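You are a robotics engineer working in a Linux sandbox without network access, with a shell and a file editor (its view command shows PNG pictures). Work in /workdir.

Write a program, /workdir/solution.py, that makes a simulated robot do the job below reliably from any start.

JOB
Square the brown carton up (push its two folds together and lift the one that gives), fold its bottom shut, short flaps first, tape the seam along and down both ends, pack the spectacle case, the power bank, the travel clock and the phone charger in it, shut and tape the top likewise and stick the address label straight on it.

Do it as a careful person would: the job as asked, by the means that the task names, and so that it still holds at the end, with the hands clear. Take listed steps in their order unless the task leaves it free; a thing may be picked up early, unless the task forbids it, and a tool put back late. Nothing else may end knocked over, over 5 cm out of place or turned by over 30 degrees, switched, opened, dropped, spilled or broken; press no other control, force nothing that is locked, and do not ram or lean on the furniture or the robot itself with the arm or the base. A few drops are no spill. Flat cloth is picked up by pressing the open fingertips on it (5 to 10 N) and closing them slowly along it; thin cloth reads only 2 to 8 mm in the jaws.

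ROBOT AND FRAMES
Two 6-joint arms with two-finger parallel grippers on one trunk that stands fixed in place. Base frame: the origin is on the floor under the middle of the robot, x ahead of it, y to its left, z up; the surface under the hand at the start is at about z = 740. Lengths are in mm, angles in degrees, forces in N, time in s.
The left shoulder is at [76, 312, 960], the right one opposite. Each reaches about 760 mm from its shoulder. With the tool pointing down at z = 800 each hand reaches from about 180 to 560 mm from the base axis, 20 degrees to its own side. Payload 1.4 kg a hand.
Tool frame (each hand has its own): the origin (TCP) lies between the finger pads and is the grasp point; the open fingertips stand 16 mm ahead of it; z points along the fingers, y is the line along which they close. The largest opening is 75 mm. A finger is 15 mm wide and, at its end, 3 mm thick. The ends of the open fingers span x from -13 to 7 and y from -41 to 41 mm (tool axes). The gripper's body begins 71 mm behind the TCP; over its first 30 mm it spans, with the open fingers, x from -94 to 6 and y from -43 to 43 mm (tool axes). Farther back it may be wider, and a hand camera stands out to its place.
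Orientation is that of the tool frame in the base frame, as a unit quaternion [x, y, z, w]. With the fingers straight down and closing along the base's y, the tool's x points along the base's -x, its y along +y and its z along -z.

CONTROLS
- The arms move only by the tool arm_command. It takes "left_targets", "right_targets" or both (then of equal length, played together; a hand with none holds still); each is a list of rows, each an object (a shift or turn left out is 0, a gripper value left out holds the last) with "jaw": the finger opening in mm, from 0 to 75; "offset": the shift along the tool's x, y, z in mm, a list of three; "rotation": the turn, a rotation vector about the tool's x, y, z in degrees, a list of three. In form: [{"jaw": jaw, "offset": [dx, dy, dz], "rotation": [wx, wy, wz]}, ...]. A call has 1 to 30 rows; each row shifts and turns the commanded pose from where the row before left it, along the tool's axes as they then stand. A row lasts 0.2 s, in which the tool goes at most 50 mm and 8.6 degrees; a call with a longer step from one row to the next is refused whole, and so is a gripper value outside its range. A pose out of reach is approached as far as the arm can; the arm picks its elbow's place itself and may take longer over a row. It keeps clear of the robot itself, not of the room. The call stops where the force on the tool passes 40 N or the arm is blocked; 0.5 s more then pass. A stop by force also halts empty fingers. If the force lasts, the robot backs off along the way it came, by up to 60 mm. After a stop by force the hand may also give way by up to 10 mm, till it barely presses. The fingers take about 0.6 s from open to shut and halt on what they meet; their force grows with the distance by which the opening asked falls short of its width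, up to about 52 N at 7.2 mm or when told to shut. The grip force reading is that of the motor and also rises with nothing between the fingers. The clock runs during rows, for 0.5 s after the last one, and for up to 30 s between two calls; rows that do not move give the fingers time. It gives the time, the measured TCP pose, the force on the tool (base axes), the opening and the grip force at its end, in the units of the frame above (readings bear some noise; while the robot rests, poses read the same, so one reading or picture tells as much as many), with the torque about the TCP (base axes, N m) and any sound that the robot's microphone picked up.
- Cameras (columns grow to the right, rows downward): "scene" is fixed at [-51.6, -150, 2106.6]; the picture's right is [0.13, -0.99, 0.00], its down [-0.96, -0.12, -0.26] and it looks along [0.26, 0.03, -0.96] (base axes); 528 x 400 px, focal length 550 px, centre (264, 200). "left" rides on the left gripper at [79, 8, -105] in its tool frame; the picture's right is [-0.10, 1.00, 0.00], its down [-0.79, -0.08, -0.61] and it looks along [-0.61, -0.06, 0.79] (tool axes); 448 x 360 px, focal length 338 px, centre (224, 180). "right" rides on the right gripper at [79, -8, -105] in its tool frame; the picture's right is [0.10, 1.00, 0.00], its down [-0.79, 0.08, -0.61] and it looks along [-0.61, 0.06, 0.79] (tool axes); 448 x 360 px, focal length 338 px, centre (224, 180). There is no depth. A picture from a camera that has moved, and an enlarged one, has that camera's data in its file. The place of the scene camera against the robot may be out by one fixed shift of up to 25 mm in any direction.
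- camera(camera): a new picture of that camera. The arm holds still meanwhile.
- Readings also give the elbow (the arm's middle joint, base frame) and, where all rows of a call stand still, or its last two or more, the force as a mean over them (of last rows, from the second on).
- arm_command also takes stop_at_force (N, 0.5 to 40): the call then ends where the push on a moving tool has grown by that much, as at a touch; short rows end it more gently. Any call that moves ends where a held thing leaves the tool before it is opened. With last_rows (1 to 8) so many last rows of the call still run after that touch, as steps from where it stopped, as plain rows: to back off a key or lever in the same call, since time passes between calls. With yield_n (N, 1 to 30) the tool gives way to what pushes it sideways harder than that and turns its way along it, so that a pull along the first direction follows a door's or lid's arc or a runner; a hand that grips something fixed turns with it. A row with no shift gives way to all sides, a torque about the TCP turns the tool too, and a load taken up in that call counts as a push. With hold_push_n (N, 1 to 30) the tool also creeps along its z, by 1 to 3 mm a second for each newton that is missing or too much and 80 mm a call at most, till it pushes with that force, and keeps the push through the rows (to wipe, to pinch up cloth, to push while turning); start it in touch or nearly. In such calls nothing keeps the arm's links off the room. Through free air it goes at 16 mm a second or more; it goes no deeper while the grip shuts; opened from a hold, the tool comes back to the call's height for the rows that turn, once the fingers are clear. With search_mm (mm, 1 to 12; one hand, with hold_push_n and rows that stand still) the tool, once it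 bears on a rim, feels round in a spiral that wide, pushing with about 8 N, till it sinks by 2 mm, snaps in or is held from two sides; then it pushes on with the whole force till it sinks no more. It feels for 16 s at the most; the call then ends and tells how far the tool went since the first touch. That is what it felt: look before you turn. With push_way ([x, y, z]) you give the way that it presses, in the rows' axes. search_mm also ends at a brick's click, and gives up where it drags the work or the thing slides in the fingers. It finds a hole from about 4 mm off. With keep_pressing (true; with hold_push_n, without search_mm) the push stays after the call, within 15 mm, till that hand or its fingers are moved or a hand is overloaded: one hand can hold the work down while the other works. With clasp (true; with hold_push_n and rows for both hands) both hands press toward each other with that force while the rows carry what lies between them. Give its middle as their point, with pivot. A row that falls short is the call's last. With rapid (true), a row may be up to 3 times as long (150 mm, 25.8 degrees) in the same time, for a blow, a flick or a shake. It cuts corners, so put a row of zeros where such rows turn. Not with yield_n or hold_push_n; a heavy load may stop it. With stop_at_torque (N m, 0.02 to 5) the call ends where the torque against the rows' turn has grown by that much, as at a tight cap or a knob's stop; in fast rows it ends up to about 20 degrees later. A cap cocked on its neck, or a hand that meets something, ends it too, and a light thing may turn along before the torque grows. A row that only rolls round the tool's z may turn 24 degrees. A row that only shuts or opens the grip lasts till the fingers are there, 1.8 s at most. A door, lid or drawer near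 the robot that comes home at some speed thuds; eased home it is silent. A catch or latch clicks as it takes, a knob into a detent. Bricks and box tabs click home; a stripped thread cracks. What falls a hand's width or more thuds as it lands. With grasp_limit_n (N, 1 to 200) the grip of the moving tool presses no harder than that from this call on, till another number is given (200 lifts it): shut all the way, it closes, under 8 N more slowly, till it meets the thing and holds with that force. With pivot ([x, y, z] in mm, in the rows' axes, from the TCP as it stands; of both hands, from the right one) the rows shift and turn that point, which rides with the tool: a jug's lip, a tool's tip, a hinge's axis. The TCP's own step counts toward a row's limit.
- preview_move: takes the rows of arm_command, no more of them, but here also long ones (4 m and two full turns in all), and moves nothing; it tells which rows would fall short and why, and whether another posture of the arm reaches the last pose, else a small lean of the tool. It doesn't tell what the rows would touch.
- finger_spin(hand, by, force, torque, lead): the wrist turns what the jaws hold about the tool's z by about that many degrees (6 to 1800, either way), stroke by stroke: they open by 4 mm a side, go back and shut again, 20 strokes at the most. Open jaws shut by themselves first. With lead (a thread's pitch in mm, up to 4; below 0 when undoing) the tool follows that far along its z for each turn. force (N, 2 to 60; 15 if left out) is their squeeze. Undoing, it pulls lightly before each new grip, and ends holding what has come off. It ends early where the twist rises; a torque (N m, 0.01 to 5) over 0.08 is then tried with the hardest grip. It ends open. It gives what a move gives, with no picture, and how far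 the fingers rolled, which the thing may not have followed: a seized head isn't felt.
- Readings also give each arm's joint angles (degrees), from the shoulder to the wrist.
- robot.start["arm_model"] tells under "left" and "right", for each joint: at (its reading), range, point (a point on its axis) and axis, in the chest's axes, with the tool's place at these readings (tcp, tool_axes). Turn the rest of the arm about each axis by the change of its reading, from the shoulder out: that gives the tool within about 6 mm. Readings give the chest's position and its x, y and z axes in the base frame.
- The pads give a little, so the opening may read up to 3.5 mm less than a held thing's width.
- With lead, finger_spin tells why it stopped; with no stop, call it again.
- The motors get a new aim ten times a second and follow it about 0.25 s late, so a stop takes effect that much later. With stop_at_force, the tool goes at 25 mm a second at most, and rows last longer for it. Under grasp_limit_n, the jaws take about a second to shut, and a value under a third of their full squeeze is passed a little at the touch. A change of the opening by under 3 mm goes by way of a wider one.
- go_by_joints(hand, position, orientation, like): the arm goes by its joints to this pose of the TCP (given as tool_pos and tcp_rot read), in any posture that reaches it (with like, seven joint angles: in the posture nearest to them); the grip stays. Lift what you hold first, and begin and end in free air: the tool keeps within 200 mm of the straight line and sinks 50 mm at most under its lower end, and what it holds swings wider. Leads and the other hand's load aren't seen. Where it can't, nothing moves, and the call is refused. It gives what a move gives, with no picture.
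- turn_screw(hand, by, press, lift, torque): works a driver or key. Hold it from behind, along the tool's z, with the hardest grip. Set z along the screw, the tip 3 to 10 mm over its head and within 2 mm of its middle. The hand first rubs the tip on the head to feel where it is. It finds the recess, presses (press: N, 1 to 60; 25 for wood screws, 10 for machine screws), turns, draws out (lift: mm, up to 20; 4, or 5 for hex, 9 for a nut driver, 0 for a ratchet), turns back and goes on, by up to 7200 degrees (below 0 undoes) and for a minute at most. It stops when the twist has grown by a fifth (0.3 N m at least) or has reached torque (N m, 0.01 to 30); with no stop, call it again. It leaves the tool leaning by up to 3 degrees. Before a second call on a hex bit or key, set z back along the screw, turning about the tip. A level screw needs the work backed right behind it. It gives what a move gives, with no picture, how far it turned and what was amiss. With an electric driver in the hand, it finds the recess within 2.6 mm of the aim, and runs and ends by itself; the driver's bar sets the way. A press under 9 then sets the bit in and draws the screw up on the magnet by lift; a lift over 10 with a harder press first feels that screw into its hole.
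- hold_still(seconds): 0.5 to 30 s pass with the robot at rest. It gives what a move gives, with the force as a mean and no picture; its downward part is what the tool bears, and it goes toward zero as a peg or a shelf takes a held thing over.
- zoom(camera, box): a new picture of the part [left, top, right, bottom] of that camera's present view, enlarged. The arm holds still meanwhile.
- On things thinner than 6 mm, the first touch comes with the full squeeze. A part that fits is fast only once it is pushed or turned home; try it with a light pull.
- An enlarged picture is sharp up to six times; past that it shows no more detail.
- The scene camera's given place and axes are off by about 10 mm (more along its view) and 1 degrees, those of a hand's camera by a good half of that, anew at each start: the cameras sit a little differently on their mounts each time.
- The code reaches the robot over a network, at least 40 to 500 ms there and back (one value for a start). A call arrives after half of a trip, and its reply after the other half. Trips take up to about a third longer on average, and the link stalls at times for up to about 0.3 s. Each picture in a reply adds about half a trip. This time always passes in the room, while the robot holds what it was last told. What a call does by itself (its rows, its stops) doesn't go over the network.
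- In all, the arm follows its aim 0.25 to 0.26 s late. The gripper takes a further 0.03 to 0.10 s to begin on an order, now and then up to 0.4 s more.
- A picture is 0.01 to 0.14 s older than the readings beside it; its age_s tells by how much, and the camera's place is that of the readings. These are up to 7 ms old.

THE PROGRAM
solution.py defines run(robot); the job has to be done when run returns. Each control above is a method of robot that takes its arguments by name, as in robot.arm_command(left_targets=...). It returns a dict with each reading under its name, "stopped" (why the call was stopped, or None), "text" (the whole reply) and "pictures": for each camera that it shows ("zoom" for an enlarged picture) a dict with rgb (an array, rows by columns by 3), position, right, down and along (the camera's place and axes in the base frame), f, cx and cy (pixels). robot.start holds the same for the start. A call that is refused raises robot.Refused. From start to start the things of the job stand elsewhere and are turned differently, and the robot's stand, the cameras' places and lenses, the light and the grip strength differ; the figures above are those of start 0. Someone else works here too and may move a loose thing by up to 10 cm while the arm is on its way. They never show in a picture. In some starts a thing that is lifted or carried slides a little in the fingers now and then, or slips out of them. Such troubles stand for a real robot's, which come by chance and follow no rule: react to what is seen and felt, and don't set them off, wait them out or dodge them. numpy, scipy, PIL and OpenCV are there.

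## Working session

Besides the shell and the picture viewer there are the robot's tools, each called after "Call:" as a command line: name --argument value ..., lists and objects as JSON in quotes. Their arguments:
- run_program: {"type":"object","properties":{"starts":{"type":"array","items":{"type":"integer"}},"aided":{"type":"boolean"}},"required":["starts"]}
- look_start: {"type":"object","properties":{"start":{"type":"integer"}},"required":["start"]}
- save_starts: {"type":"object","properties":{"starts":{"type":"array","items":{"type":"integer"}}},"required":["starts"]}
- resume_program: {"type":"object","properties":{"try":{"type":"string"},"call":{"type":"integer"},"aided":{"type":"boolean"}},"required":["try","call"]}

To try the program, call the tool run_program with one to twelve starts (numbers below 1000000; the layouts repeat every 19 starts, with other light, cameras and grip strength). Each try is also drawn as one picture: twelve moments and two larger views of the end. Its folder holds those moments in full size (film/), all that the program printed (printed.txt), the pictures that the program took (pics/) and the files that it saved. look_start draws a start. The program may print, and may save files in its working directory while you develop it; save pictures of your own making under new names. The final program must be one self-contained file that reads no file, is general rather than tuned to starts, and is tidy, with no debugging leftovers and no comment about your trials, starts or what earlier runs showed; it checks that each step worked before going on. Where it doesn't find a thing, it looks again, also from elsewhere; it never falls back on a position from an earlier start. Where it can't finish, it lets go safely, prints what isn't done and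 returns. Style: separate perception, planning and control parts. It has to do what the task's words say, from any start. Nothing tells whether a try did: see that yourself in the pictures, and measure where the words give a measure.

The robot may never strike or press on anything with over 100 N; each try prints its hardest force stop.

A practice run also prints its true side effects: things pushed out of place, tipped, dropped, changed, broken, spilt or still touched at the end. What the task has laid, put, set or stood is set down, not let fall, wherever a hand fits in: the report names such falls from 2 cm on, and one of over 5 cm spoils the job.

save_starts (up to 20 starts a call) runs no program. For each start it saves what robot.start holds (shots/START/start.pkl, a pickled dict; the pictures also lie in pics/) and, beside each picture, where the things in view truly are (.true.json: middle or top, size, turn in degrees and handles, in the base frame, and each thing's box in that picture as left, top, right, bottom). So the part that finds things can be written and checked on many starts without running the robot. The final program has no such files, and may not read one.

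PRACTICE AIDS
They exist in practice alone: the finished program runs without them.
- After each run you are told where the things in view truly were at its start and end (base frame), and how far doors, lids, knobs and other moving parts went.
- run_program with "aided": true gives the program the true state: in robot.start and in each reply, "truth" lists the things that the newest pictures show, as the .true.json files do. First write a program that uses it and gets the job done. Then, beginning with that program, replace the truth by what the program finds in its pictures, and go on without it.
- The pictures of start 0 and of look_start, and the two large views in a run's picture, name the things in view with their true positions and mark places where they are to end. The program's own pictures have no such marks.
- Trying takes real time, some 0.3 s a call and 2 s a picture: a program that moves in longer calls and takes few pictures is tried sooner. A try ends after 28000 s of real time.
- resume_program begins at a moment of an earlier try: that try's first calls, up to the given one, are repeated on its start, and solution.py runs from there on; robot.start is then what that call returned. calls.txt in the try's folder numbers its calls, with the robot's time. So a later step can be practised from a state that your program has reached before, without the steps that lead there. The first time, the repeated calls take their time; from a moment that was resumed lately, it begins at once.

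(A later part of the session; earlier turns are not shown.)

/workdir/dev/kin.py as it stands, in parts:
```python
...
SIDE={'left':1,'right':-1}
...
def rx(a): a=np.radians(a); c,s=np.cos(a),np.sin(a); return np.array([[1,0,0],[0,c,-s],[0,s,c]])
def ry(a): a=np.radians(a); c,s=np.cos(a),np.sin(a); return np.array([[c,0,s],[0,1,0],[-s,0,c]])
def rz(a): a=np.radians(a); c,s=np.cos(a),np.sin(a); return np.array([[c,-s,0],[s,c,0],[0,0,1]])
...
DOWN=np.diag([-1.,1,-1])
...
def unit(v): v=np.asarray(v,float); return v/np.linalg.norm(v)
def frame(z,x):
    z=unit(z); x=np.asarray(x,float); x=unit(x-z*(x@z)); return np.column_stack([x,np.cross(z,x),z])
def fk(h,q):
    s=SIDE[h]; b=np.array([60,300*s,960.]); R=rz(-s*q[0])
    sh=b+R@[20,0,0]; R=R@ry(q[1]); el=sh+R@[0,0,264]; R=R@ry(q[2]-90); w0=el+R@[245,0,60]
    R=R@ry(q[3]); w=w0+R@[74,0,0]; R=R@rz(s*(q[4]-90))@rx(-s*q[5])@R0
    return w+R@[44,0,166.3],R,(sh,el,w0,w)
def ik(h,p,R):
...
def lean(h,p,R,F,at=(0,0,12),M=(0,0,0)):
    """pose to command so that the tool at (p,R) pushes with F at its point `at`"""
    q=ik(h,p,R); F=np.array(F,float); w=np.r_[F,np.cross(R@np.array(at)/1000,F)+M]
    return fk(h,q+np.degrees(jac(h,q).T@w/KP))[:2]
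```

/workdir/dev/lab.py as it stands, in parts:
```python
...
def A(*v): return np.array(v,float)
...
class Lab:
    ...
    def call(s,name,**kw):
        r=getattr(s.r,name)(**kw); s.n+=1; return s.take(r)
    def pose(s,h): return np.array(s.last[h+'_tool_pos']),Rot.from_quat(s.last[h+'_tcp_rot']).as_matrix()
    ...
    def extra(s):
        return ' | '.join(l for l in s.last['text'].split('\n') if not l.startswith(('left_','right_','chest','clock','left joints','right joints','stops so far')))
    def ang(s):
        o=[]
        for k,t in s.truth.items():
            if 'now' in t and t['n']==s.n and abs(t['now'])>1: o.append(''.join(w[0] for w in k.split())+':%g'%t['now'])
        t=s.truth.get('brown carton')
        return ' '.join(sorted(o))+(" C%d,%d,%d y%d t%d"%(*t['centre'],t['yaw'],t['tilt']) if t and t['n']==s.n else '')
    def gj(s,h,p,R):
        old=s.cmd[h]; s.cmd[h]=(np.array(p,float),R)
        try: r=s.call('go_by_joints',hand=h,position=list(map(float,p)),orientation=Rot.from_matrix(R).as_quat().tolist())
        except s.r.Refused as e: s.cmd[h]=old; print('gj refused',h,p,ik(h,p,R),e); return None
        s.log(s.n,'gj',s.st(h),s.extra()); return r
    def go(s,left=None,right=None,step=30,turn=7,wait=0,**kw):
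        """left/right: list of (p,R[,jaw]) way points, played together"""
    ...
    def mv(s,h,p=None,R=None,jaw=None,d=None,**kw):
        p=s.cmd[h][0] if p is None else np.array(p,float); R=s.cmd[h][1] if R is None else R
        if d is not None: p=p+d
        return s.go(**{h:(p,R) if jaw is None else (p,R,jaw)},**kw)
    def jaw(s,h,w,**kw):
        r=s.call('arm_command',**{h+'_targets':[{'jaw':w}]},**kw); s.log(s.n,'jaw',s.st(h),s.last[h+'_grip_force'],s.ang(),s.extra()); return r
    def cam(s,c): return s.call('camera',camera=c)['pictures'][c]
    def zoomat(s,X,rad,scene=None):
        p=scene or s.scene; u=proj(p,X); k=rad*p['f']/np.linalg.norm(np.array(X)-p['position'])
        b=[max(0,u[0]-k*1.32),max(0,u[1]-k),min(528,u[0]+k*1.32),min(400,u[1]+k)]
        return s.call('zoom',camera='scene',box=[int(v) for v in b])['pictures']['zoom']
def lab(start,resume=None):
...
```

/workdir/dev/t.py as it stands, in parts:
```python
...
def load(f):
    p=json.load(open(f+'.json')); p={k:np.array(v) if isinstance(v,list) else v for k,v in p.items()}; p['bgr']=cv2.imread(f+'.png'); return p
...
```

```bash
cd /workdir; cat solution.py; cat dev/pic.py; cat dev/show.sh; cat dev/mont.py; ls shots/9 shots/9/pics; cat shots/9/pics/*scene*.true.json
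```

```text
import sys; sys.path.insert(0,'/workdir/dev')
from lab import *
@lab(9,('016_start9',56))
def run(L):
    RL=rx(-35)@ry(-10)@DOWN; RR=rx(35)@ry(-10)@DOWN
    Pl=L.pose('left')[0];Pr=L.pose('right')[0]-[0,0,20]
    def both(F,d,RL=RL,dl=0,**kw):
        pl=Pl+dl; pr=Pr+d; u=unit(pl-pr)
        L.go(left=lean('left',pl,RL,-F*u+A(0,0,-2)),right=lean('right',pr,RR,F*u),step=8,turn=3,**kw)
        print(L.n,L.st('left'),L.st('right'),L.ang())
    both(18,[0,0,25],wait=5); both(5,[0,0,25])
    def arc(th,F=2,**kw):
        a=np.radians(th); both(F,[0,150*(1-np.cos(a)),140*np.sin(a)],**kw)
    arc(20);arc(40)
    k=dict(RL=rx(-55)@ry(-10)@DOWN,dl=A(0,0,3))
    arc(60,**k);arc(75,**k);arc(90,**k)
    L.cam('scene');L.cam('right');L.cam('left')
    def back():
        p=L.cmd['right'][0].copy()
        for i in range(4):
            L.mv('right',d=[0,-25,-5],step=8);print(L.n,L.st('right'),L.ang())
        L.call('hold_still',seconds=10);print(L.ang())
        L.mv('right',p,step=8)
    back()
    arc(105,**k);arc(120,**k)
    L.call('hold_still',seconds=5)
    L.cam('scene');L.cam('right');L.cam('left')
    back()
from lab import *
def load(f):
    p=json.load(open(f+'.json')); p={k:np.array(v) if isinstance(v,list) else v for k,v in p.items()}; p['bgr']=cv2.imread(f+'.png'); return p
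def ortho(p,c,z,yaw,w,h,s):
    u,v=np.meshgrid(np.arange(w*s)/s-w/2,np.arange(h*s)/s-h/2)
    X=np.stack([u,-v,0*u],-1)@rz(yaw).T+[c[0],c[1],z]; q=proj(p,X).astype(np.float32)
    im=cv2.remap(p['bgr'],q[...,0],q[...,1],cv2.INTER_CUBIC)
    for x in range(-160,161,20):
        for y in range(-80,81,20): cv2.circle(im,(int((x+w/2)*s),int((h/2-y)*s)),2 if x%100 or y else 4,(255,255,0),-1)
    return im
if __name__=='__main__':
  p=load('../runs/005_start9/pics/007_zoom')
  cv2.imwrite('../v/a.png',np.vstack([ortho(p,(378,-543),z,5,380,170,3) for z in (796,742)]))
#!/bin/bash
# show.sh cols scale [log tail]
cd /workdir; R=$(ls -d runs/* | tail -1); tail -n ${3:-100} $R/log.txt; dev/mont.py a ${1:-3} ${2:-0.8} $(ls $R/pics/*.png | grep -v /000_)
#!/usr/bin/env python3
"""mont.py out cols scale files..."""
import sys,cv2,numpy as np,os
out,cols,sc=sys.argv[1],int(sys.argv[2]),float(sys.argv[3])
ims=[]
for f in sys.argv[4:]:
    im=cv2.imread(f)
    if im is None: continue
    im=cv2.resize(im,None,fx=sc,fy=sc,interpolation=cv2.INTER_AREA if sc<1 else cv2.INTER_CUBIC)
    cv2.putText(im,os.path.basename(f)[:-4],(3,14),0,.5,(0,255,255),1); ims.append(im)
H=max(i.shape[0] for i in ims);W=max(i.shape[1] for i in ims)
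rows=(len(ims)+cols-1)//cols
M=np.zeros((rows*H,cols*W,3),np.uint8)
for k,i in enumerate(ims): M[k//cols*H:k//cols*H+i.shape[0],k%cols*W:k%cols*W+i.shape[1]]=i
cv2.imwrite('/workdir/v/'+out+'.png',M); print(M.shape)
shots/9:
pics
start.pkl

shots/9/pics:
000_left.json
000_left.png
000_left.true.json
000_right.json
000_right.png
000_right.true.json
000_scene.json
000_scene.png
000_scene.true.json
{"time_s": 0.0, "things": [{"name": "spectacle case", "centre": [219.0, 194.0, 757.0], "size": [52.0, 135.0, 34.0], "yaw": 149.0, "tilt": 0, "foot_top_z": [740.0, 774.0], "box": [125, 237, 157, 248]}, {"name": "brown carton inside", "top": [295.0, -145.0, 818.0], "size": [208.0, 138.0], "yaw": -90.0}, {"name": "power bank", "centre": [363.0, 45.0, 751.0], "size": [52.0, 92.0, 23.0], "yaw": 102.0, "tilt": 0, "foot_top_z": [740.0, 763.0], "box": [201, 182, 229, 221]}, {"name": "travel clock", "centre": [380.0, 220.0, 753.0], "size": [54.0, 54.0, 26.0], "yaw": 115.0, "tilt": 0, "foot_top_z": [740.0, 766.0], "box": [131, 182, 159, 210]}, {"name": "phone charger", "centre": [497.0, 243.0, 754.0], "size": [42.0, 64.0, 28.0], "yaw": 21.0, "tilt": 0, "foot_top_z": [740.0, 768.0], "box": [125, 141, 153, 163]}, {"name": "address label", "centre": [510.0, 120.0, 815.0], "size": [76.0, 114.0, 0.0], "yaw": -90.0, "tilt": 0, "foot_top_z": [814.0, 816.0], "box": [167, 116, 199, 159]}, {"name": "brown carton left bottom flap", "centre": [255.0, -110.0, 748.0], "handles": [[225.0, -134.0, 749.0]], "moves": "turns", "axis": [0.0, -1.0, 0.03], "pivot": [293.0, -110.0, 748.0], "now": 0.0, "shut_open": [90.0, 0.0], "box": [249, 226, 309, 257]}, {"name": "brown carton left wall", "centre": [340.0, -110.0, 748.0], "moves": "turns", "axis": [-1.0, 0.0, 0.0], "pivot": [340.0, -185.0, 749.0], "now": 2.0,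 "shut_open": [90.0, 0.0], "box": [246, 190, 308, 229]}, {"name": "brown carton front bottom flap", "centre": [251.0, -145.0, 742.0], "handles": [[221.0, -109.0, 742.0]], "moves": "turns", "axis": [0.0, 1.0, 0.0], "pivot": [289.0, -145.0, 742.0], "now": 0.0, "shut_open": [90.0, 0.0], "box": [291, 229, 337, 259]}, {"name": "brown carton left top flap", "centre": [425.0, -110.0, 748.0], "handles": [[455.0, -110.0, 748.0]], "moves": "turns", "axis": [0.0, 1.0, -0.03], "pivot": [387.0, -110.0, 748.0], "now": 0.0, "shut_open": [90.0, 0.0], "box": [248, 163, 305, 192]}, {"name": "brown carton back wall", "centre": [340.0, -295.0, 751.0], "moves": "turns", "axis": [-1.0, 0.0, 0.0], "pivot": [340.0, -405.0, 749.0], "now": 178.0, "shut_open": [90.0, 0.0], "box": [306, 188, 397, 228]}, {"name": "brown carton back bottom flap", "centre": [251.0, -295.0, 751.0], "handles": [[221.0, -331.0, 751.0]], "moves": "turns", "axis": [0.0, -1.0, 0.0], "pivot": [289.0, -295.0, 751.0], "now": 0.0, "shut_open": [90.0, 0.0], "box": [310, 227, 365, 258]}, {"name": "brown carton front top flap", "centre": [429.0, -145.0, 742.0], "handles": [[459.0, -145.0, 742.0]], "moves": "turns", "axis": [0.0, -1.0, 0.0], "pivot": [391.0, -145.0, 742.0], "now": 0.0, "shut_open": [90.0, 0.0]}, {"name": "brown carton back top flap", "centre": [429.0, -295.0, 751.0], "handles": [[458.0, -295.0, 751.0]], "moves": "turns", "axis": [0.0, 1.0, 0.0], "pivot": [391.0, -295.0, 751.0], "now": 0.0, "shut_open": [90.0, 0.0], "box": [307, 160, 391, 189]}, {"name": "carton leaflet", "centre": [569.0, -210.0, 883.0], "size": [420.0, 145.0, 287.0], "yaw": -90.0, "tilt": 0, "foot_top_z": [740.0, 1027.0], "box": [227, 52, 419, 154]}, {"name": "label feeder", "centre": [536.0, 120.0, 777.0], "size": [120.0, 118.0, 75.0], "yaw": -90.0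, "tilt": 0, "foot_top_z": [740.0, 815.0], "box": [159, 107, 210, 159]}]}
```

View /workdir/start0/pics/000_scene.png

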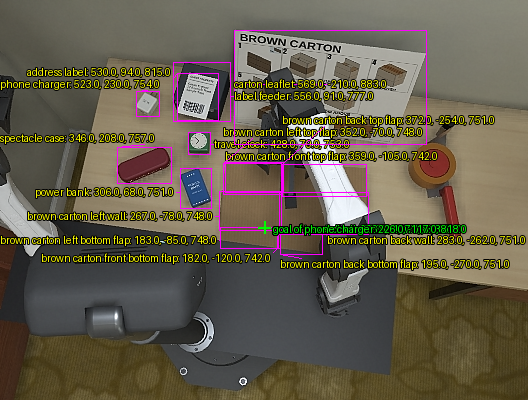

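```bash
cd /workdir; python3 - <<'E'
import json,glob,pickle,numpy as np
for s in range(19):
    T={}
    for f in glob.glob(f'shots/{s}/pics/*.true.json'):
        for t in json.load(open(f))['things']: T[t['name']]=t
    g=lambda n:(("%4d,%4d,%4d"%(*T[n]['centre'][:2],T[n]['yaw'])) if n in T else ' '*14)
    st=pickle.load(open(f'shots/{s}/start.pkl','rb')); p=st['pictures']['scene']
    fb=T.get('brown carton front bottom flap'); ft=T.get('brown carton front top flap')
    c=(np.array(fb['centre'])+ft['centre'])/2
    print("%2d C%4d,%4d,%4d"%(s,c[0],c[1],T['brown carton inside']['yaw']),'L',g('carton leaflet'),'G',g('red tape gun'),'F',g('label feeder'),'|',g('spectacle case'),'|',g('power bank'),'|',g('travel clock'),'|',g('phone charger'),np.round(p['position']).astype(int))
E
ls runs/005_start9/pics runs/002_start1/pics runs/003_start9/pics runs/004_start9/pics v
```

```text
 0 C 270,-112, -85 L  569,-210, -90 G                F  556,  91, -96 |  346, 208,-148 |  306,  68, -61 |  428,  79,   6 |  523, 230,-112 [ -52 -150 2107]
 1 C 440,-245, -90 L  668,-310, -90 G                F  636,  20, -90 |  398, 141,-165 |  323,   7,  71 |  463, -38, -99 |  500, 135,  37 [ 159 -348 1746]
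 2 C 340,-145, -90 L                G                F  536, 120, -90 |  317, 196,-174 |  221, 102, -84 |  412,   9, -96 |  345,  87,  76 [  87 -666 1419]
 3 C 485,-263, -89 L  705,-270, -92 G                F                |  427,  91,-119 |  577, 191, 172 |  466, -63, 156 |  557,   1, -57 [ 192  -45 1791]
 4 C 369,-259,-101 L  598,-236, -87 G                F                |  428, 152,-109 |  299,  -6, 149 |  418, -35, 119 |  609, 191, -96 [  90  -26 1784]
 5 C 417,-236,-105 L                G                F                |  461, 238,-118 |  452,  32,-114 |  332, 158,  22 |  466, 133,  -9 [ 149 -818 1344]
 6 C 440,-145, -90 L  669,-210, -90 G  478,-543,   5 F                |  343, 205,-122 |  301,  35,  -4 |  444,  99, -10 |  460,  14, -93 [ 166  121 1771]
 7 C 340,-195, -90 L  568,-260, -90 G  378,-593,   5 F                |  423, 201,  80 |  218, 106,   9 |  421, -15, -11 |  285, 221, 159 [  33 -249 1747]
 8 C 340,-145, -90 L  569,-210, -90 G                F                |  257, 113, -76 |  233,  20,  99 |  477, 247,-108 |  394, 265, -91 [ -144 -1220  1886]
 9 C 340,-145, -90 L  569,-210, -90 G                F  536, 120, -90 |  219, 194, 149 |  363,  45, 102 |  380, 220, 115 |  497, 243,  21 [-126  -50 2067]
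10 C 299,-230, -88 L  564,-310, -91 G                F                |  283, 146, 116 |  271, -17, -13 |  429, -52,-176 |  440, 164, -82 [ -94 -580 1495]
11 C 330,-157,-103 L  561,-260, -88 G                F                |  265,  74,   6 |  397,  42,-171 |  344, 295, 117 |  354, 175, -98 [  -6 -673 1873]
12 C 490,-195, -90 L  718,-260, -90 G                F                |  369, 173,  14 |  445,  24, 100 |  546, 218, -15 |  571, 114,  31 [  39  207 2075]
13 C 464,-214, -90 L  668,-260, -90 G                F                |  377, 145, -88 |  359,  -1,-166 |  492,   5, 170 |  503, 162,-113 [  -55 -1106  2083]
14 C 304, -81, -86 L  563,-166, -87 G                F                |  244, 323,-154 |  243, 127,  67 |  343, 134,-175 |  366, 260, 108 [  16  156 1711]
15 C 340,-245, -90 L  568,-310, -90 G                F                |  285, 133, -29 |  253, -72, -87 |  400, -81,  34 |  400, 153,  34 [  94 -130 1706]
16 C 340,-195, -90 L  568,-260, -90 G                F  536,  70, -90 |  288, 232, 174 |  216,  51,   1 |  511, 181, -37 |  401, 166, -56 [ -71 -227 2096]
17 C 438,-206, -98 L                G                F                |  544, 212,  34 |  349, -17, -18 |  403, 223, 112 |  455,  21, -12 [  31 -745 1352]
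18 C 291,-139, -80 L  559,-191, -91 G                F  560, 213, -94 |  268, 314, 154 |  264,  95,-160 |  389, 119,-149 |  381, 346, -49 [ -45 -641 1396]
runs/002_start1/pics:
000_left.json
000_left.png
000_right.json
000_right.png
000_scene.json
000_scene.png

runs/003_start9/pics:
000_left.json
000_left.png
000_right.json
000_right.png
000_scene.json
000_scene.png

runs/004_start9/pics:
000_left.json
000_left.png
000_right.json
000_right.png
000_scene.json
000_scene.png
002_scene.json
002_scene.png

runs/005_start9/pics:
000_left.json
000_left.png
000_right.json
000_right.png
000_scene.json
000_scene.png
002_scene.json
002_scene.png
003_zoom.json
003_zoom.png
004_zoom.json
004_zoom.png
005_zoom.json
005_zoom.png
006_zoom.json
006_zoom.png
007_zoom.json
007_zoom.png
008_zoom.json
008_zoom.png
009_zoom.json
009_zoom.png
025_right.json
025_right.png
027_right.json
027_right.png
029_right.json
029_right.png
032_right.json
032_right.png
034_right.json
034_right.png

v:
a.png
b.png
m1.png
m2.png
```

```bash
cd /workdir; dev/mont.py a 3 0.9 runs/005_start9/pics/00[3-9]_zoom.png runs/005_start9/pics/02[57]_right.png
```

```text
(1080, 1425, 3)
```

View /workdir/v/a.png

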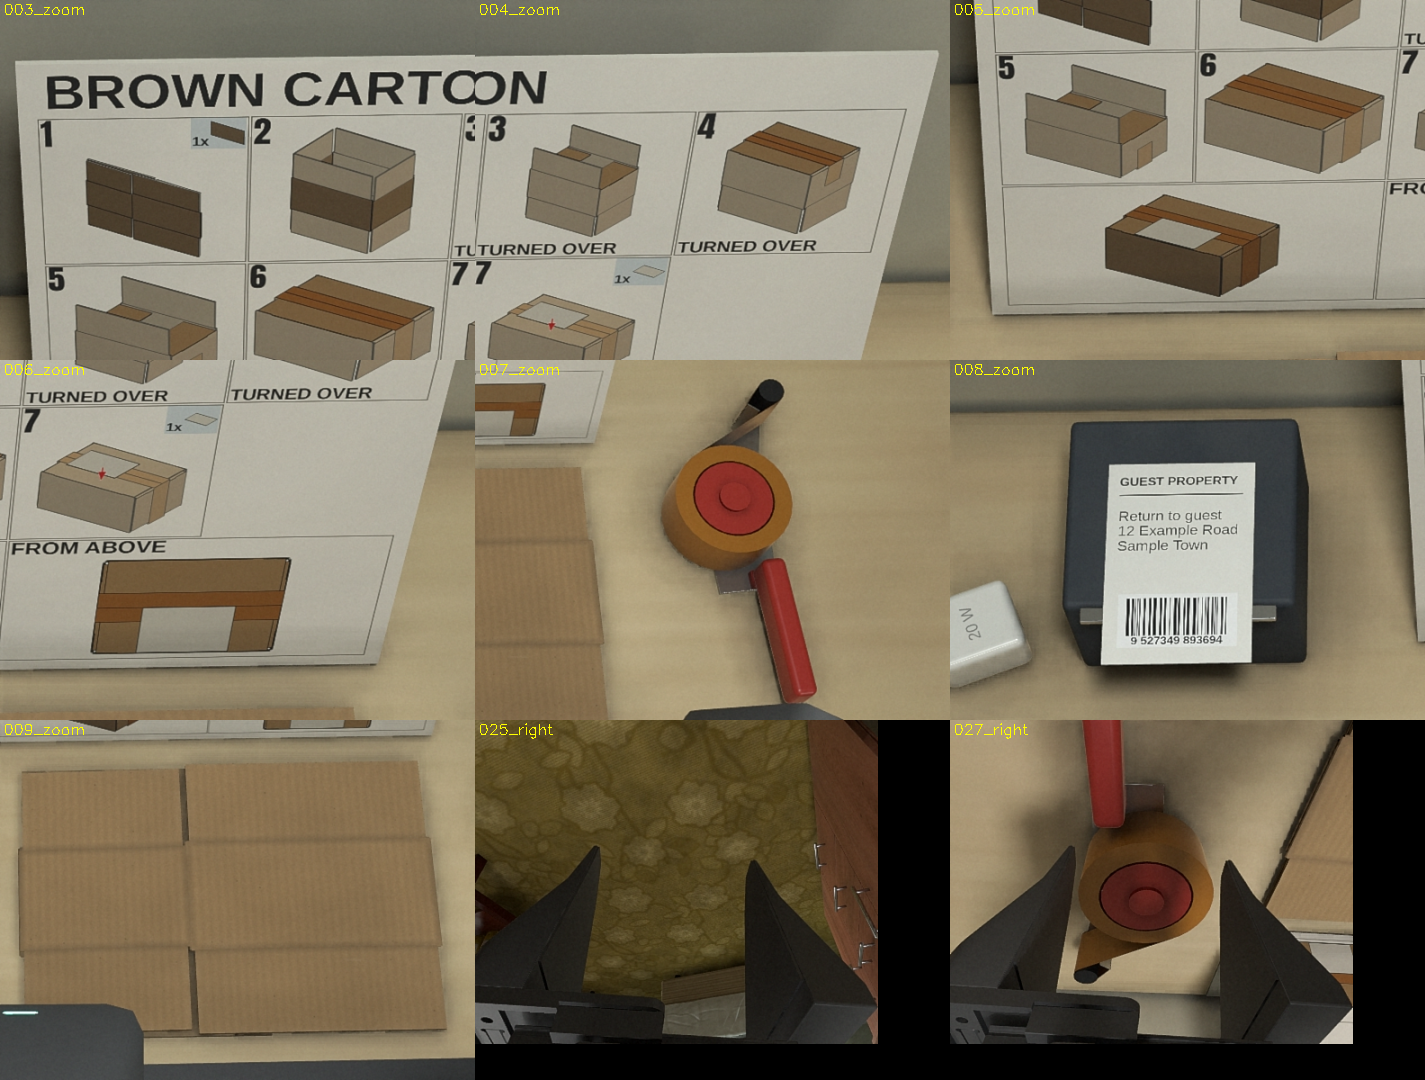

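```bash
cd /workdir; cat runs/017_start9/log.txt | cut -c1-220; dev/mont.py a 3 0.8 $(ls runs/017_start9/pics/*.png | grep -v /000_)
```

```text
57 l p337,-33,756 e-5,72,-65 r17,6,7 F0,17,0 w0 ; r p332,-415,780 e23,-72,-36 r-18,-9,4 F1,-17,-1 w0 bw:169.7 lw:10.3 
58 l p337,-30,754 e-1,18,-11 r4,1,1 F-2,7,2 w0 ; r p334,-420,780 e7,-23,-10 r-6,-2,1 F-1,-5,-1 w0 bw:170.8 lw:9.2 
59 l p337,-29,753 e2,5,-1 r1,0,0 F0,2,3 w0 ; r p337,-419,798 e5,-17,-10 r-3,-2,0 F0,-4,-2 w0 bw:173.7 lw:6.3 
60 l p337,-28,753 e1,7,-2 r1,0,0 F-1,4,2 w0 ; r p348,-407,841 e16,-30,-9 r-6,-5,0 F4,-10,-2 w0 bw:173.7 lw:6.3 
61 l p338,-24,753 e3,9,-4 r2,1,2 F0,4,5 w0 ; r p343,-364,872 e11,-25,-8 r-6,-3,1 F4,-7,1 w0 bw:129.8 lw:50.2 
62 l p338,-24,753 e3,9,-4 r2,1,1 F1,3,3 w0 ; r p341,-316,896 e8,-12,3 r-2,-2,-1 F3,-6,4 w0 bw:106.9 lw:73.1 
63 l p338,-24,753 e3,9,-5 r2,1,2 F0,5,3 w0 ; r p341,-268,904 e8,-2,6 r1,-2,-1 F4,-5,5 w0 bw:87.8 lw:92.2 
67 r p340,-288,902 e8,3,9 r1,-2,-1 F-3,1,5 w0 bw:94.8 lw:85.2 rw:85.2 C339,-147,745 y-89 t2 
68 r p339,-313,897 e7,2,9 r1,-2,-1 F-2,1,3 w0 bw:105.1 lw:74.9 rw:74.9 C339,-147,745 y-89 t2 
69 r p339,-341,886 e7,0,3 r0,-2,0 F-2,2,1 w0 bw:116.5 lw:63.5 rw:63.5 C338,-147,745 y-89 t2 
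70 r p333,-362,878 e0,3,1 r0,0,0 F-5,7,-1 w0 bw:144.7 lw:35.3 rw:35.3 C337,-150,745 y-89 t2 
72 r p333,-268,895 e1,-3,-3 r0,0,0 F4,-3,0 w0 bw:145.3 lw:34.7 rw:34.7 C337,-151,746 y-89 t2 
73 l p338,-29,755 e2,4,-2 r1,0,1 F-1,2,3 w0 ; r p334,-229,891 e2,-2,-1 r0,0,0 F3,-3,0 w0 bw:145.3 lw:34.7 rw:34.7 C337,-151,746 y-89 t2 
74 l p338,-29,755 e2,4,-3 r1,0,1 F0,2,3 w0 ; r p334,-193,878 e1,-1,-1 r0,0,0 F3,-2,0 w0 bw:145.3 lw:34.7 rw:34.7 C337,-151,746 y-89 t2 
79 r p333,-217,874 e0,-1,0 r0,0,0 F-4,2,0 w0 bw:145.3 lw:34.7 C337,-152,745 y-89 t2 
80 r p331,-242,868 e-2,0,-1 r-1,0,0 F-3,2,-1 w0 bw:145.3 lw:34.7 C337,-152,745 y-89 t2 
81 r p331,-267,862 e-2,0,-2 r-1,0,0 F-6,4,-1 w0 bw:145.3 lw:34.7 C337,-152,745 y-89 t2 
82 r p331,-292,858 e-1,0,-1 r-1,0,0 F-2,3,0 w0 bw:145.3 lw:34.7 C337,-152,745 y-89 t2 
84 r p333,-193,877 e1,-1,-1 r0,0,0 F5,-2,-1 w0 bw:145.3 lw:34.7 C337,-153,745 y-89 t2 
(640, 1266, 3)
```

View /workdir/v/a.png

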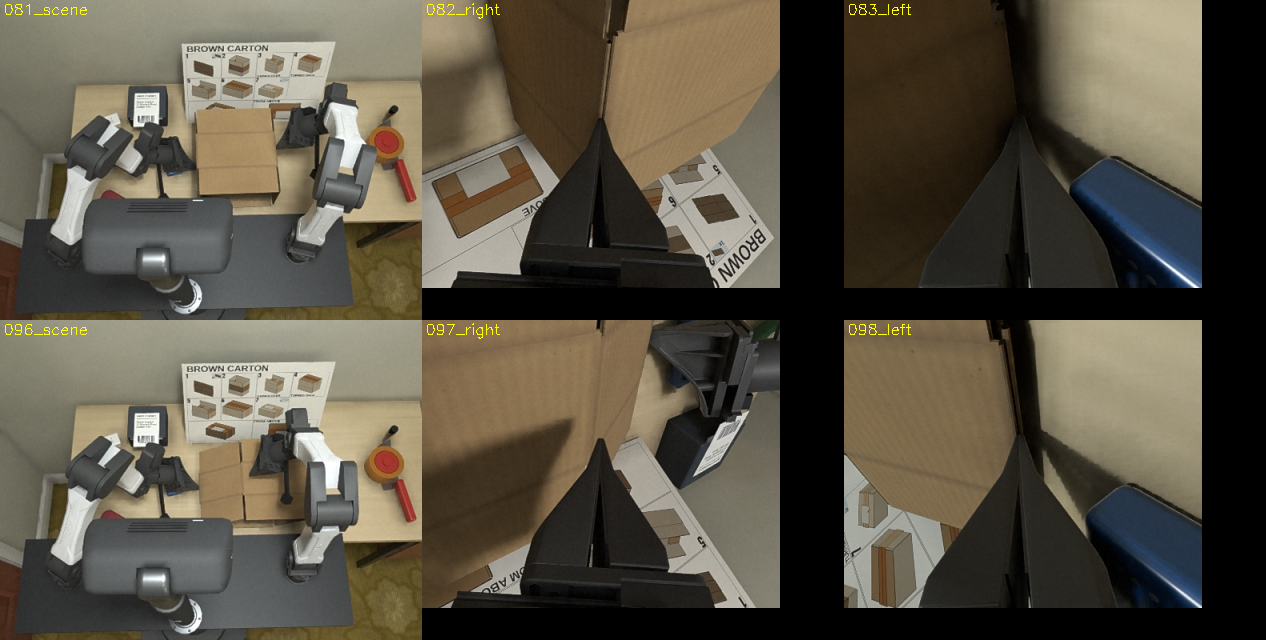

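```bash
cd /workdir; cat > solution.py <<'E'
import sys; sys.path.insert(0,'/workdir/dev')
from lab import *
@lab(9,('017_start9',63))
def run(L):
    RR=rx(35)@ry(-10)@DOWN
    P=L.pose('right')[0]
    def arc(th,F,**kw):
        a=np.radians(th); u=A(0,-np.cos(a),np.sin(a)); p=P+150*u-[0,5,150]
        L.go(right=lean('right',p,RR,-F*u),step=8,turn=3,**kw); print(L.n,th,L.st('right'),L.ang())
    arc(95,4)
    L.mv('left',d=[0,20,60]); L.mv('left',d=[0,150,80])
    for th in(105,115,125,135): arc(th,4)
    L.cam('scene');L.cam('left')
    for th in(125,115,105,95,85): arc(th,0)
    L.mv('right',d=[0,-40,20],step=8);print(L.n,L.st('right'),L.ang())
    L.mv('right',d=[0,-40,20],step=8);print(L.n,L.st('right'),L.ang())
    L.call('hold_still',seconds=10);print(L.ang())
    L.cam('scene')
E
```

```text
(no output)
```

Call:
resume_program --try "017_start9" --call 63 --aided true

```text
start 9: the program ran to its end; ended at 122 s after 18 calls; force stops 0; side effects: none; picture: runs/018_start9/film.png
truly, at the start (base frame, mm): spectacle case middle [219.0, 194.0, 757.0], turned 149.0 degrees; brown carton inside top [295.0, -145.0, 818.0], turned -90.0 degrees; power bank middle [363.0, 45.0, 751.0], turned 102.0 degrees; travel clock middle [380.0, 220.0, 753.0], turned 115.0 degrees; phone charger middle [497.0, 243.0, 754.0], turned 21.0 degrees; address label middle [510.0, 120.0, 815.0], turned -90.0 degrees; brown carton left bottom flap middle [255.0, -110.0, 748.0], turned to 0.0 degrees (shut 90.0, open 0.0); brown carton left wall middle [340.0, -110.0, 748.0], turned to 2.0 degrees (shut 90.0, open 0.0); brown carton front bottom flap middle [251.0, -145.0, 742.0], turned to 0.0 degrees (shut 90.0, open 0.0); brown carton left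 top flap middle [425.0, -110.0, 748.0], turned to 0.0 degrees (shut 90.0, open 0.0); brown carton back wall middle [340.0, -295.0, 751.0], turned to 178.0 degrees (shut 90.0, open 0.0); brown carton back bottom flap middle [251.0, -295.0, 751.0], turned to 0.0 degrees (shut 90.0, open 0.0); brown carton front top flap middle [429.0, -145.0, 742.0], turned to 0.0 degrees (shut 90.0, open 0.0); brown carton back top flap middle [429.0, -295.0, 751.0], turned to 0.0 degrees (shut 90.0, open 0.0); carton leaflet middle [569.0, -210.0, 883.0], turned -90.0 degrees; label feeder middle [536.0, 120.0, 777.0], turned -90.0 degrees
truly, at the end (base frame, mm): brown carton middle [335.0, -162.0, 742.0], turned -89.0 degrees; spectacle case middle [219.0, 194.0, 757.0], turned 149.0 degrees; power bank middle [363.0, 44.0, 751.0], turned 102.0 degrees; travel clock middle [380.0, 220.0, 753.0], turned 115.0 degrees; phone charger middle [497.0, 243.0, 754.0], turned 21.0 degrees; address label middle [510.0, 120.0, 815.0], turned -90.0 degrees; brown carton right wall middle [337.0, -284.0, 818.0], turned to 81.7 degrees (shut 90.0, open 0.0); brown carton right top flap middle [422.0, -283.0, 817.0], turned to -0.0 degrees (shut 90.0, open 0.0); brown carton right bottom flap middle [252.0, -286.0, 817.0], turned to -0.0 degrees (shut 90.0, open 0.0); brown carton back wall middle [335.0, -183.0, 894.0], turned to 98.3 degrees (shut 90.0, open 0.0); brown carton back top flap middle [424.0, -182.0, 894.0], turned to 0.1 degrees (shut 90.0, open 0.0); brown carton back bottom flap middle [246.0, -184.0, 894.0], turned to 0.1 degrees (shut 90.0, open 0.0); brown carton left wall middle [333.0, -61.0, 818.0], turned to 81.7 degrees (shut 90.0, open 0.0); brown carton left top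 flap middle [418.0, -59.0, 818.0], turned to 0.0 degrees (shut 90.0, open 0.0); brown carton left bottom flap middle [248.0, -62.0, 818.0], turned to 0.0 degrees (shut 90.0, open 0.0); label feeder middle [536.0, 120.0, 777.0], turned -90.0 degrees
truly, parts that move: brown carton left bottom flap turns from 90 (shut) to 0 (open) degrees: 0 at the start, 0 to 0 on the way, 0 at the end; brown carton left wall turns from 90 (shut) to 0 (open) degrees: 2 at the start, 2 to 134.8 on the way, 81.7 at the end; brown carton front bottom flap turns from 90 (shut) to 0 (open) degrees: 0 at the start, 0 to 0.1 on the way, 0.1 at the end; brown carton left top flap turns from 90 (shut) to 0 (open) degrees: 0 at the start, 0 to 0 on the way, 0 at the end; brown carton back wall turns from 90 (shut) to 0 (open) degrees: 178 at the start, 45.2 to 178 on the way, 98.3 at the end; brown carton back bottom flap turns from 90 (shut) to 0 (open) degrees: 0 at the start, 0 to 0.1 on the way, 0.1 at the end; brown carton front top flap turns from 90 (shut) to 0 (open) degrees: 0 at the start, 0 to 0 on the way, 0 at the end; brown carton back top flap turns from 90 (shut) to 0 (open) degrees: 0 at the start, 0 to 0.1 on the way, 0.1 at the end
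64 95 r p341,-261,904 e3,6,10 r3,-1,-1 F-2,-2,4 w0 bw:84.8 lw:95.2 rw:95.2 C339,-147,746 y-89 t2
67 105 r p341,-236,901 e3,7,13 r3,-1,0 F2,-4,5 w0 bw:77.8 lw:102.2 rw:102.2 C338,-146,742 y-88 t0
68 115 r p341,-210,893 e3,11,14 r5,0,0 F3,-1,5 w0 bw:67.2 lw:112.8 rw:112.8 C338,-146,742 y-88 t0
69 125 r p341,-187,883 e3,12,17 r5,-1,1 F-4,0,6 w0 bw:58 lw:122 rw:122 C338,-146,742 y-88 t0
70 135 r p343,-171,864 e6,9,15 r3,-1,0 F0,1,6 w0 bw:45.2 lw:134.8 rw:134.8 C339,-157,742 y-88 t0
73 125 r p339,-185,873 e-2,2,-4 r0,1,0 F-4,1,-3 w0 bw:49.8 lw:130.2 rw:130.2
74 115 r p339,-207,887 e-2,3,-3 r0,1,0 F0,2,0 w0 bw:59.4 lw:120.6 rw:120.6
75 105 r p338,-231,897 e-2,3,-2 r0,1,0 F0,2,-2 w0 bw:69.3 lw:110.7 rw:110.7
76 95 r p339,-258,904 e-2,2,1 r0,0,0 F-6,4,-1 w0 bw:79.8 lw:100.2 rw:100.2
77 85 r p339,-284,905 e-2,2,1 r0,0,0 F-4,3,1 w0 bw:89.6 lw:90.4 rw:90.4
78 r p339,-323,924 e-1,3,1 r0,0,0 F-3,2,0 w0 bw:98.3 lw:81.7 rw:81.7
79 r p340,-362,945 e-1,4,2 r0,0,0 F-6,6,-2 w0 bw:98.3 lw:81.7 rw:81.7
bw:98.3 lw:81.7 rw:81.7
real 22 calls 81
```

```bash
cd /workdir
cat > dev/gun.py <<'E'
from lab import *
G0=np.array([[0,0,-1],[0,-1,0],[-1,0,0.]]).T
class Gun:
    def __init__(s,tau=0,gx=-190,gz=-10):
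        t=np.radians(tau); s.R=rz(2.2)@frame([np.sin(t),0,-np.cos(t)],[1,0,0]); s.p=A(gx,32+(gx+165)*.038,gz)
        s.com=s.R.T@(A(-125,48,0)-s.p); s.roller=s.R.T@(-s.p)
    def tool(s,o,G): return np.array(o,float)+G@s.p,G@s.R
    def work(s,psi,phi): return rz(psi)@rx(-phi)@G0
    def of(s,p,R): G=R@s.R.T; return p-G@s.p,G
    def cmd(s,o,G,F=(0,0,0),W=3.7):
        p,R=s.tool(o,G); M=np.cross(R@(s.com-s.roller)/1000,[0,0,W])
        return lean('right',p,R,A(*F)+[0,0,W],at=s.roller,M=M)
def look(h,X,d,dist,x=(0,0,-1)):
    """tool pose whose camera looks at X along d"""
    s=SIDE[h]; al=unit([-.61,-.06*s,.79]); C=frame(al,[1,0,0]); R=frame(d,x)@C.T
    return np.array(X,float)-unit(d)*dist-R@[79,8*s,-105],R
E
cat > solution.py <<'E'
import sys; sys.path.insert(0,'/workdir/dev')
from gun import *
@lab(9)
def run(L):
    g=Gun(15,-195,-8)
    o=A(412.6,-531,769)+rz(5)@[106,-60,0]
    p,R=g.tool(o,rz(5)); R=rz(6)@R; print(p,ik('right',p,R))
    L.gj('right',p+[0,0,110],R)
    L.mv('right',p+[0,0,40],jaw=60); L.mv('right',p,step=6,wait=2); print(L.st('right'))
    L.jaw('right',0)
    L.mv('right',d=[0,0,200],step=20); print(L.st('right'),L.truth.get('red tape gun'))
    G=g.work(-30,20); o=A(450,-640,860)
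    L.gj('right',*g.cmd(o,G)); print(L.st('right'),g.of(*L.pose('right'))[0],L.truth.get('red tape gun'))
    L.cam('scene'); L.cam('right');L.zoomat(o+[0,0,60],150)
E
```

```text
(no output)
```

Call:
run_program --starts '[9]' --aided true

```text
start 9: the program ran to its end; ended at 11 s after 9 calls; force stops 0; side effects: lost gun is still touched; picture: runs/019_start9/film.png
truly, at the start (base frame, mm): spectacle case middle [219.0, 194.0, 757.0], turned 149.0 degrees; brown carton inside top [295.0, -145.0, 818.0], turned -90.0 degrees; power bank middle [363.0, 45.0, 751.0], turned 102.0 degrees; travel clock middle [380.0, 220.0, 753.0], turned 115.0 degrees; phone charger middle [497.0, 243.0, 754.0], turned 21.0 degrees; address label middle [510.0, 120.0, 815.0], turned -90.0 degrees; brown carton left bottom flap middle [255.0, -110.0, 748.0], turned to 0.0 degrees (shut 90.0, open 0.0); brown carton left wall middle [340.0, -110.0, 748.0], turned to 2.0 degrees (shut 90.0, open 0.0); brown carton front bottom flap middle [251.0, -145.0, 742.0], turned to 0.0 degrees (shut 90.0, open 0.0); brown carton left top flap middle [425.0, -110.0, 748.0], turned to 0.0 degrees (shut 90.0, open 0.0); brown carton back wall middle [340.0, -295.0, 751.0], turned to 178.0 degrees (shut 90.0, open 0.0); brown carton back bottom flap middle [251.0, -295.0, 751.0], turned to 0.0 degrees (shut 90.0, open 0.0); brown carton front top flap middle [429.0, -145.0, 742.0], turned to 0.0 degrees (shut 90.0, open 0.0); brown carton back top flap middle [429.0, -295.0, 751.0], turned to 0.0 degrees (shut 90.0, open 0.0); carton leaflet middle [569.0, -210.0, 883.0], turned -90.0 degrees; label feeder middle [536.0, 120.0, 777.0], turned -90.0 degrees
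truly, at the end (base frame, mm): spectacle case middle [219.0, 194.0, 757.0], turned 149.0 degrees; brown carton inside top [295.0, -145.0, 818.0], turned -90.0 degrees; power bank middle [363.0, 45.0, 751.0], turned 102.0 degrees; travel clock middle [380.0, 220.0, 753.0], turned 115.0 degrees; phone charger middle [497.0, 243.0, 754.0], turned 21.0 degrees; address label middle [510.0, 120.0, 815.0], turned -90.0 degrees; red tape gun middle [364.0, -531.0, 940.0], turned 15.0 degrees; brown carton right bottom flap middle [255.0, -330.0, 744.0], turned to -0.0 degrees (shut 90.0, open 0.0); brown carton back wall middle [340.0, -295.0, 751.0], turned to 178.0 degrees (shut 90.0, open 0.0); brown carton back bottom flap middle [251.0, -295.0, 751.0], turned to 0.0 degrees (shut 90.0, open 0.0); brown carton back top flap middle [429.0, -295.0, 751.0], turned to 0.0 degrees (shut 90.0, open 0.0); carton leaflet middle [569.0, -210.0, 883.0], turned -90.0 degrees
truly, parts that move: brown carton left bottom flap turns from 90 (shut) to 0 (open) degrees: 0 at the start, 0 to 0 on the way, 0 at the end; brown carton left wall turns from 90 (shut) to 0 (open) degrees: 2 at the start, 2 to 2 on the way, 2 at the end; brown carton front bottom flap turns from 90 (shut) to 0 (open) degrees: 0 at the start, 0 to 0 on the way, 0 at the end; brown carton left top flap turns from 90 (shut) to 0 (open) degrees: 0 at the start, 0 to 0 on the way, 0 at the end; brown carton back wall turns from 90 (shut) to 0 (open) degrees: 178 at the start, 178 to 178 on the way, 178 at the end; brown carton back bottom flap turns from 90 (shut) to 0 (open) degrees: 0 at the start, 0 to 0 on the way, 0 at the end; brown carton front top flap turns from 90 (shut) to 0 (open) degrees: 0 at the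 start, 0 to 0 on the way, 0 at the end; brown carton back top flap turns from 90 (shut) to 0 (open) degrees: 0 at the start, 0 to 0 on the way, 0 at the end
[ 326.5 -567.8  761. ] [-57.5  34.9 118.6  21.4  75.9 110. ]
r p327,-572,766 e0,-4,5 r-1,0,0 F0,0,2 w60
r p319,-566,939 e-8,2,-22 r1,4,0 F0,0,-8 w22 {'name': 'red tape gun', 'centre': [364.0, -531.0, 940.0], 'size': [307.0, 125.0, 58.0], 'yaw': 15.0, 'tilt': 5, 'foot_top_z': [897.0, 982.0], 'handles': [[278.0, -571.0, 944.0]], 'n': 5}
gj refused right [ 480.7 -616.8 1094.2] [-34.6   6.1 111.5 -20.9  91.5 -23.8] it found no way there; nothing moved
r p319,-566,939 e-8,2,-22 r1,4,0 F0,0,-8 w22 [ 516.2 -560.1  933.8] {'name': 'red tape gun', 'centre': [364.0, -531.0, 940.0], 'size': [307.0, 125.0, 58.0], 'yaw': 15.0, 'tilt': 5, 'foot_top_z': [897.0, 982.0], 'handles': [[278.0, -571.0, 944.0]], 'n': 5}
real 8 calls 8
```

```bash
cd /workdir; dev/show.sh 3 0.9 12
```

```text
1 gj r p328,-570,876 e1,-3,5 r-1,0,1 F1,0,2 w75 
2 r p327,-571,806 e0,-4,5 r-1,0,0 F-1,3,2 w60 bw:178 
3 r p327,-572,766 e0,-4,5 r-1,0,0 F0,0,2 w60 bw:178 
4 jaw r p327,-573,765 e1,-5,4 r-1,0,0 F0,-2,1 w22 54.3 bw:178 
5 r p319,-566,939 e-8,2,-22 r1,4,0 F0,0,-8 w22 bw:178 
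(360, 1425, 3)
```

View /workdir/v/a.png

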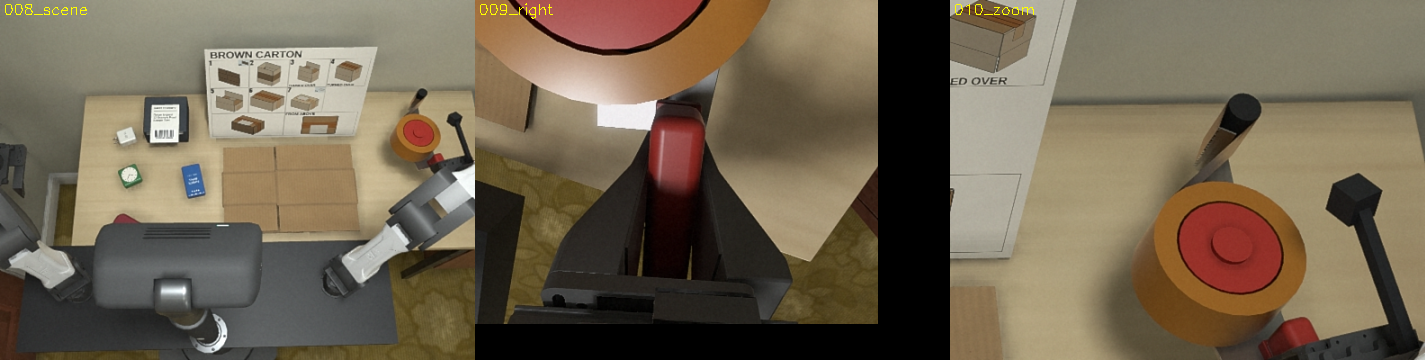

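```bash
cd /workdir; python3 - <<'E'
s=open('dev/lab.py').read()
s=s.replace("    def jaw(s,h,w","""    def jm(s,h,p,R,jaw=None,**kw):
        a=ik(h,*s.cmd[h]); b=ik(h,p,R); n=int(np.abs(b-a).max()/5)+1
        return s.go(**{h:[fk(h,a+(b-a)*i/n)[:2]+(() if jaw is None else (jaw,)) for i in range(1,n+1)]},step=45,turn=8,**kw)
    def jaw(s,h,w""")
open('dev/lab.py','w').write(s)
E
cat > solution.py <<'E'
import sys; sys.path.insert(0,'/workdir/dev')
from gun import *
@lab(9,('019_start9',5))
def run(L):
    g=Gun(15,-195,-4)
    def st(): 
        o,G=g.of(*L.pose('right')); t=L.truth.get('red tape gun'); print(L.n,L.st('right'),o,A(*t['centre'])-o-G@[-141.5,51,0],L.extra())
    G=g.work(0,30); o=A(420,-640,830)
    L.mv('right',d=[30,0,100])
    L.jm('right',*g.cmd(o,G)); st()
    L.zoomat(o+[0,0,20],80)
    for z,F in((770,0),(755,0),(752,3),(752,8)):
        o[2]=z; L.go(right=g.cmd(o,G,(0,0,-F)),step=6,wait=2); st()
    L.zoomat(o+[0,0,20],80)
    for k in range(6):
        o[1]+=25; L.go(right=g.cmd(o,G,(0,0,-5)),step=6); st()
    L.zoomat(o+[0,-40,20],120)
    for k in range(3):
        o[2]+=15; L.go(right=g.cmd(o,G),step=6); st()
    L.zoomat(o+[0,-40,20],120)
E
```

```text
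(no output)
```

Call:
resume_program --try "019_start9" --call 5 --aided true

```text
start 9: the program ran to its end; ended at 47 s after 20 calls; force stops 0; side effects: lost gun is still touched; picture: runs/020_start9/film.png
truly, at the start (base frame, mm): spectacle case middle [219.0, 194.0, 757.0], turned 149.0 degrees; brown carton inside top [295.0, -145.0, 818.0], turned -90.0 degrees; power bank middle [363.0, 45.0, 751.0], turned 102.0 degrees; travel clock middle [380.0, 220.0, 753.0], turned 115.0 degrees; phone charger middle [497.0, 243.0, 754.0], turned 21.0 degrees; address label middle [510.0, 120.0, 815.0], turned -90.0 degrees; brown carton left bottom flap middle [255.0, -110.0, 748.0], turned to 0.0 degrees (shut 90.0, open 0.0); brown carton left wall middle [340.0, -110.0, 748.0], turned to 2.0 degrees (shut 90.0, open 0.0); brown carton front bottom flap middle [251.0, -145.0, 742.0], turned to 0.0 degrees (shut 90.0, open 0.0); brown carton left top flap middle [425.0, -110.0, 748.0], turned to 0.0 degrees (shut 90.0, open 0.0); brown carton back wall middle [340.0, -295.0, 751.0], turned to 178.0 degrees (shut 90.0, open 0.0); brown carton back bottom flap middle [251.0, -295.0, 751.0], turned to 0.0 degrees (shut 90.0, open 0.0); brown carton front top flap middle [429.0, -145.0, 742.0], turned to 0.0 degrees (shut 90.0, open 0.0); brown carton back top flap middle [429.0, -295.0, 751.0], turned to 0.0 degrees (shut 90.0, open 0.0); carton leaflet middle [569.0, -210.0, 883.0], turned -90.0 degrees; label feeder middle [536.0, 120.0, 777.0], turned -90.0 degrees
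truly, at the end (base frame, mm): spectacle case middle [219.0, 194.0, 757.0], turned 149.0 degrees; brown carton inside top [295.0, -145.0, 818.0], turned -90.0 degrees; power bank middle [363.0, 45.0, 751.0], turned 102.0 degrees; travel clock middle [380.0, 220.0, 753.0], turned 115.0 degrees; phone charger middle [497.0, 243.0, 754.0], turned 21.0 degrees; address label middle [510.0, 120.0, 815.0], turned -90.0 degrees; red tape gun middle [418.0, -456.0, 933.0], turned -89.0 degrees; brown carton back top flap middle [429.0, -295.0, 751.0], turned to 0.0 degrees (shut 90.0, open 0.0); brown carton back wall middle [340.0, -295.0, 751.0], turned to 178.0 degrees (shut 90.0, open 0.0); carton leaflet middle [569.0, -210.0, 883.0], turned -90.0 degrees; brown carton back bottom flap middle [251.0, -295.0, 751.0], turned to 0.0 degrees (shut 90.0, open 0.0); brown carton front top flap middle [429.0, -145.0, 742.0], turned to 0.0 degrees (shut 90.0, open 0.0); brown carton left top flap middle [425.0, -110.0, 748.0], turned to 0.0 degrees (shut 90.0, open 0.0); brown carton left wall middle [340.0, -110.0, 748.0], turned to 2.0 degrees (shut 90.0, open 0.0); brown carton front bottom flap middle [251.0, -145.0, 742.0], turned to 0.0 degrees (shut 90.0, open 0.0); brown carton left bottom flap middle [255.0, -110.0, 748.0], turned to 0.0 degrees (shut 90.0, open 0.0)
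truly, parts that move: brown carton left bottom flap turns from 90 (shut) to 0 (open) degrees: 0 at the start, 0 to 0 on the way, 0 at the end; brown carton left wall turns from 90 (shut) to 0 (open) degrees: 2 at the start, 2 to 2 on the way, 2 at the end; brown carton front bottom flap turns from 90 (shut) to 0 (open) degrees: 0 at the start, 0 to 0 on the way, 0 at the end; brown carton left top flap turns from 90 (shut) to 0 (open) degrees: 0 at the start, 0 to 0 on the way, 0 at the end; brown carton back wall turns from 90 (shut) to 0 (open) degrees: 178 at the start, 178 to 178 on the way, 178 at the end; brown carton back bottom flap turns from 90 (shut) to 0 (open) degrees: 0 at the start, 0 to 0 on the way, 0 at the end; brown carton front top flap turns from 90 (shut) to 0 (open) degrees: 0 at the start, 0 to 0 on the way, 0 at the end; brown carton back top flap turns from 90 (shut) to 0 (open) degrees: 0 at the start, 0 to 0 on the way, 0 at the end
8 r p423,-574,1007 e-7,3,-46 r9,6,-1 F3,-5,-3 w22 [ 414.6 -639.2  820.9] [ 2.2  4.8 -3.6] 
10 r p422,-571,956 e-11,7,-35 r8,5,-1 F0,-1,0 w22 [ 416.1 -639.3  770.8] [ 3.   6.7 -2.2] 
11 r p422,-571,940 e-10,7,-35 r8,5,-1 F-1,-1,-2 w22 [ 416.5 -639.3  755.2] [ 3.6  6.7 -2.6] 
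12 r p422,-571,937 e-3,0,-4 r1,1,-1 F-2,0,2 w22 [ 416.4 -638.9  751.9] [ 3.4  7.3 -0.3] 
13 r p422,-571,935 e12,-18,42 r-9,-6,0 F0,-1,4 w22 [ 414.7 -638.7  749.4] [5.5 7.4 1.2] 
15 r p423,-551,934 e3,-12,13 r-4,-1,0 F3,-2,-1 w22 [ 416.2 -623.3  750.9] [4.  6.5 0.3] 
16 r p423,-525,934 e4,-10,12 r-4,-2,0 F5,-5,-2 w22 [ 416.8 -597.6  750.7] [ 4.4  6.4 -0.5] 
17 r p424,-499,934 e5,-9,12 r-3,-2,0 F4,-5,-3 w22 [ 416.9 -570.6  750.2] [ 4.1  6.2 -0.1] 
18 r p423,-473,934 e4,-8,11 r-3,-2,0 F2,-4,0 w22 [ 416.5 -544.6  749.7] [4.5 5.4 0.3] 
19 r p423,-448,934 e4,-7,11 r-3,-2,0 F2,-4,0 w22 [ 415.9 -519.4  749.7] [4.1 5.1 0.4] 
20 r p423,-423,934 e4,-7,11 r-2,-2,0 F3,-3,-1 w22 [ 415.9 -493.9  749.6] [3.9 5.3 0.4] 
22 r p419,-418,941 e-15,6,-46 r5,8,0 F0,0,-8 w22 [ 410.5 -486.8  755.7] [ 3.6  6.  -1. ] 
23 r p419,-418,956 e-15,6,-47 r5,8,0 F1,0,-8 w22 [ 410.6 -487.   770.8] [ 3.5  6.2 -2.1] 
24 r p419,-418,971 e-14,6,-47 r5,8,0 F1,-1,-8 w22 [ 410.4 -486.6  786.1] [ 3.7  5.8 -1.4] 
real 38 calls 25
```

```bash
cd /workdir; dev/show.sh 2 1 0
```

```text
(800, 1056, 3)
```

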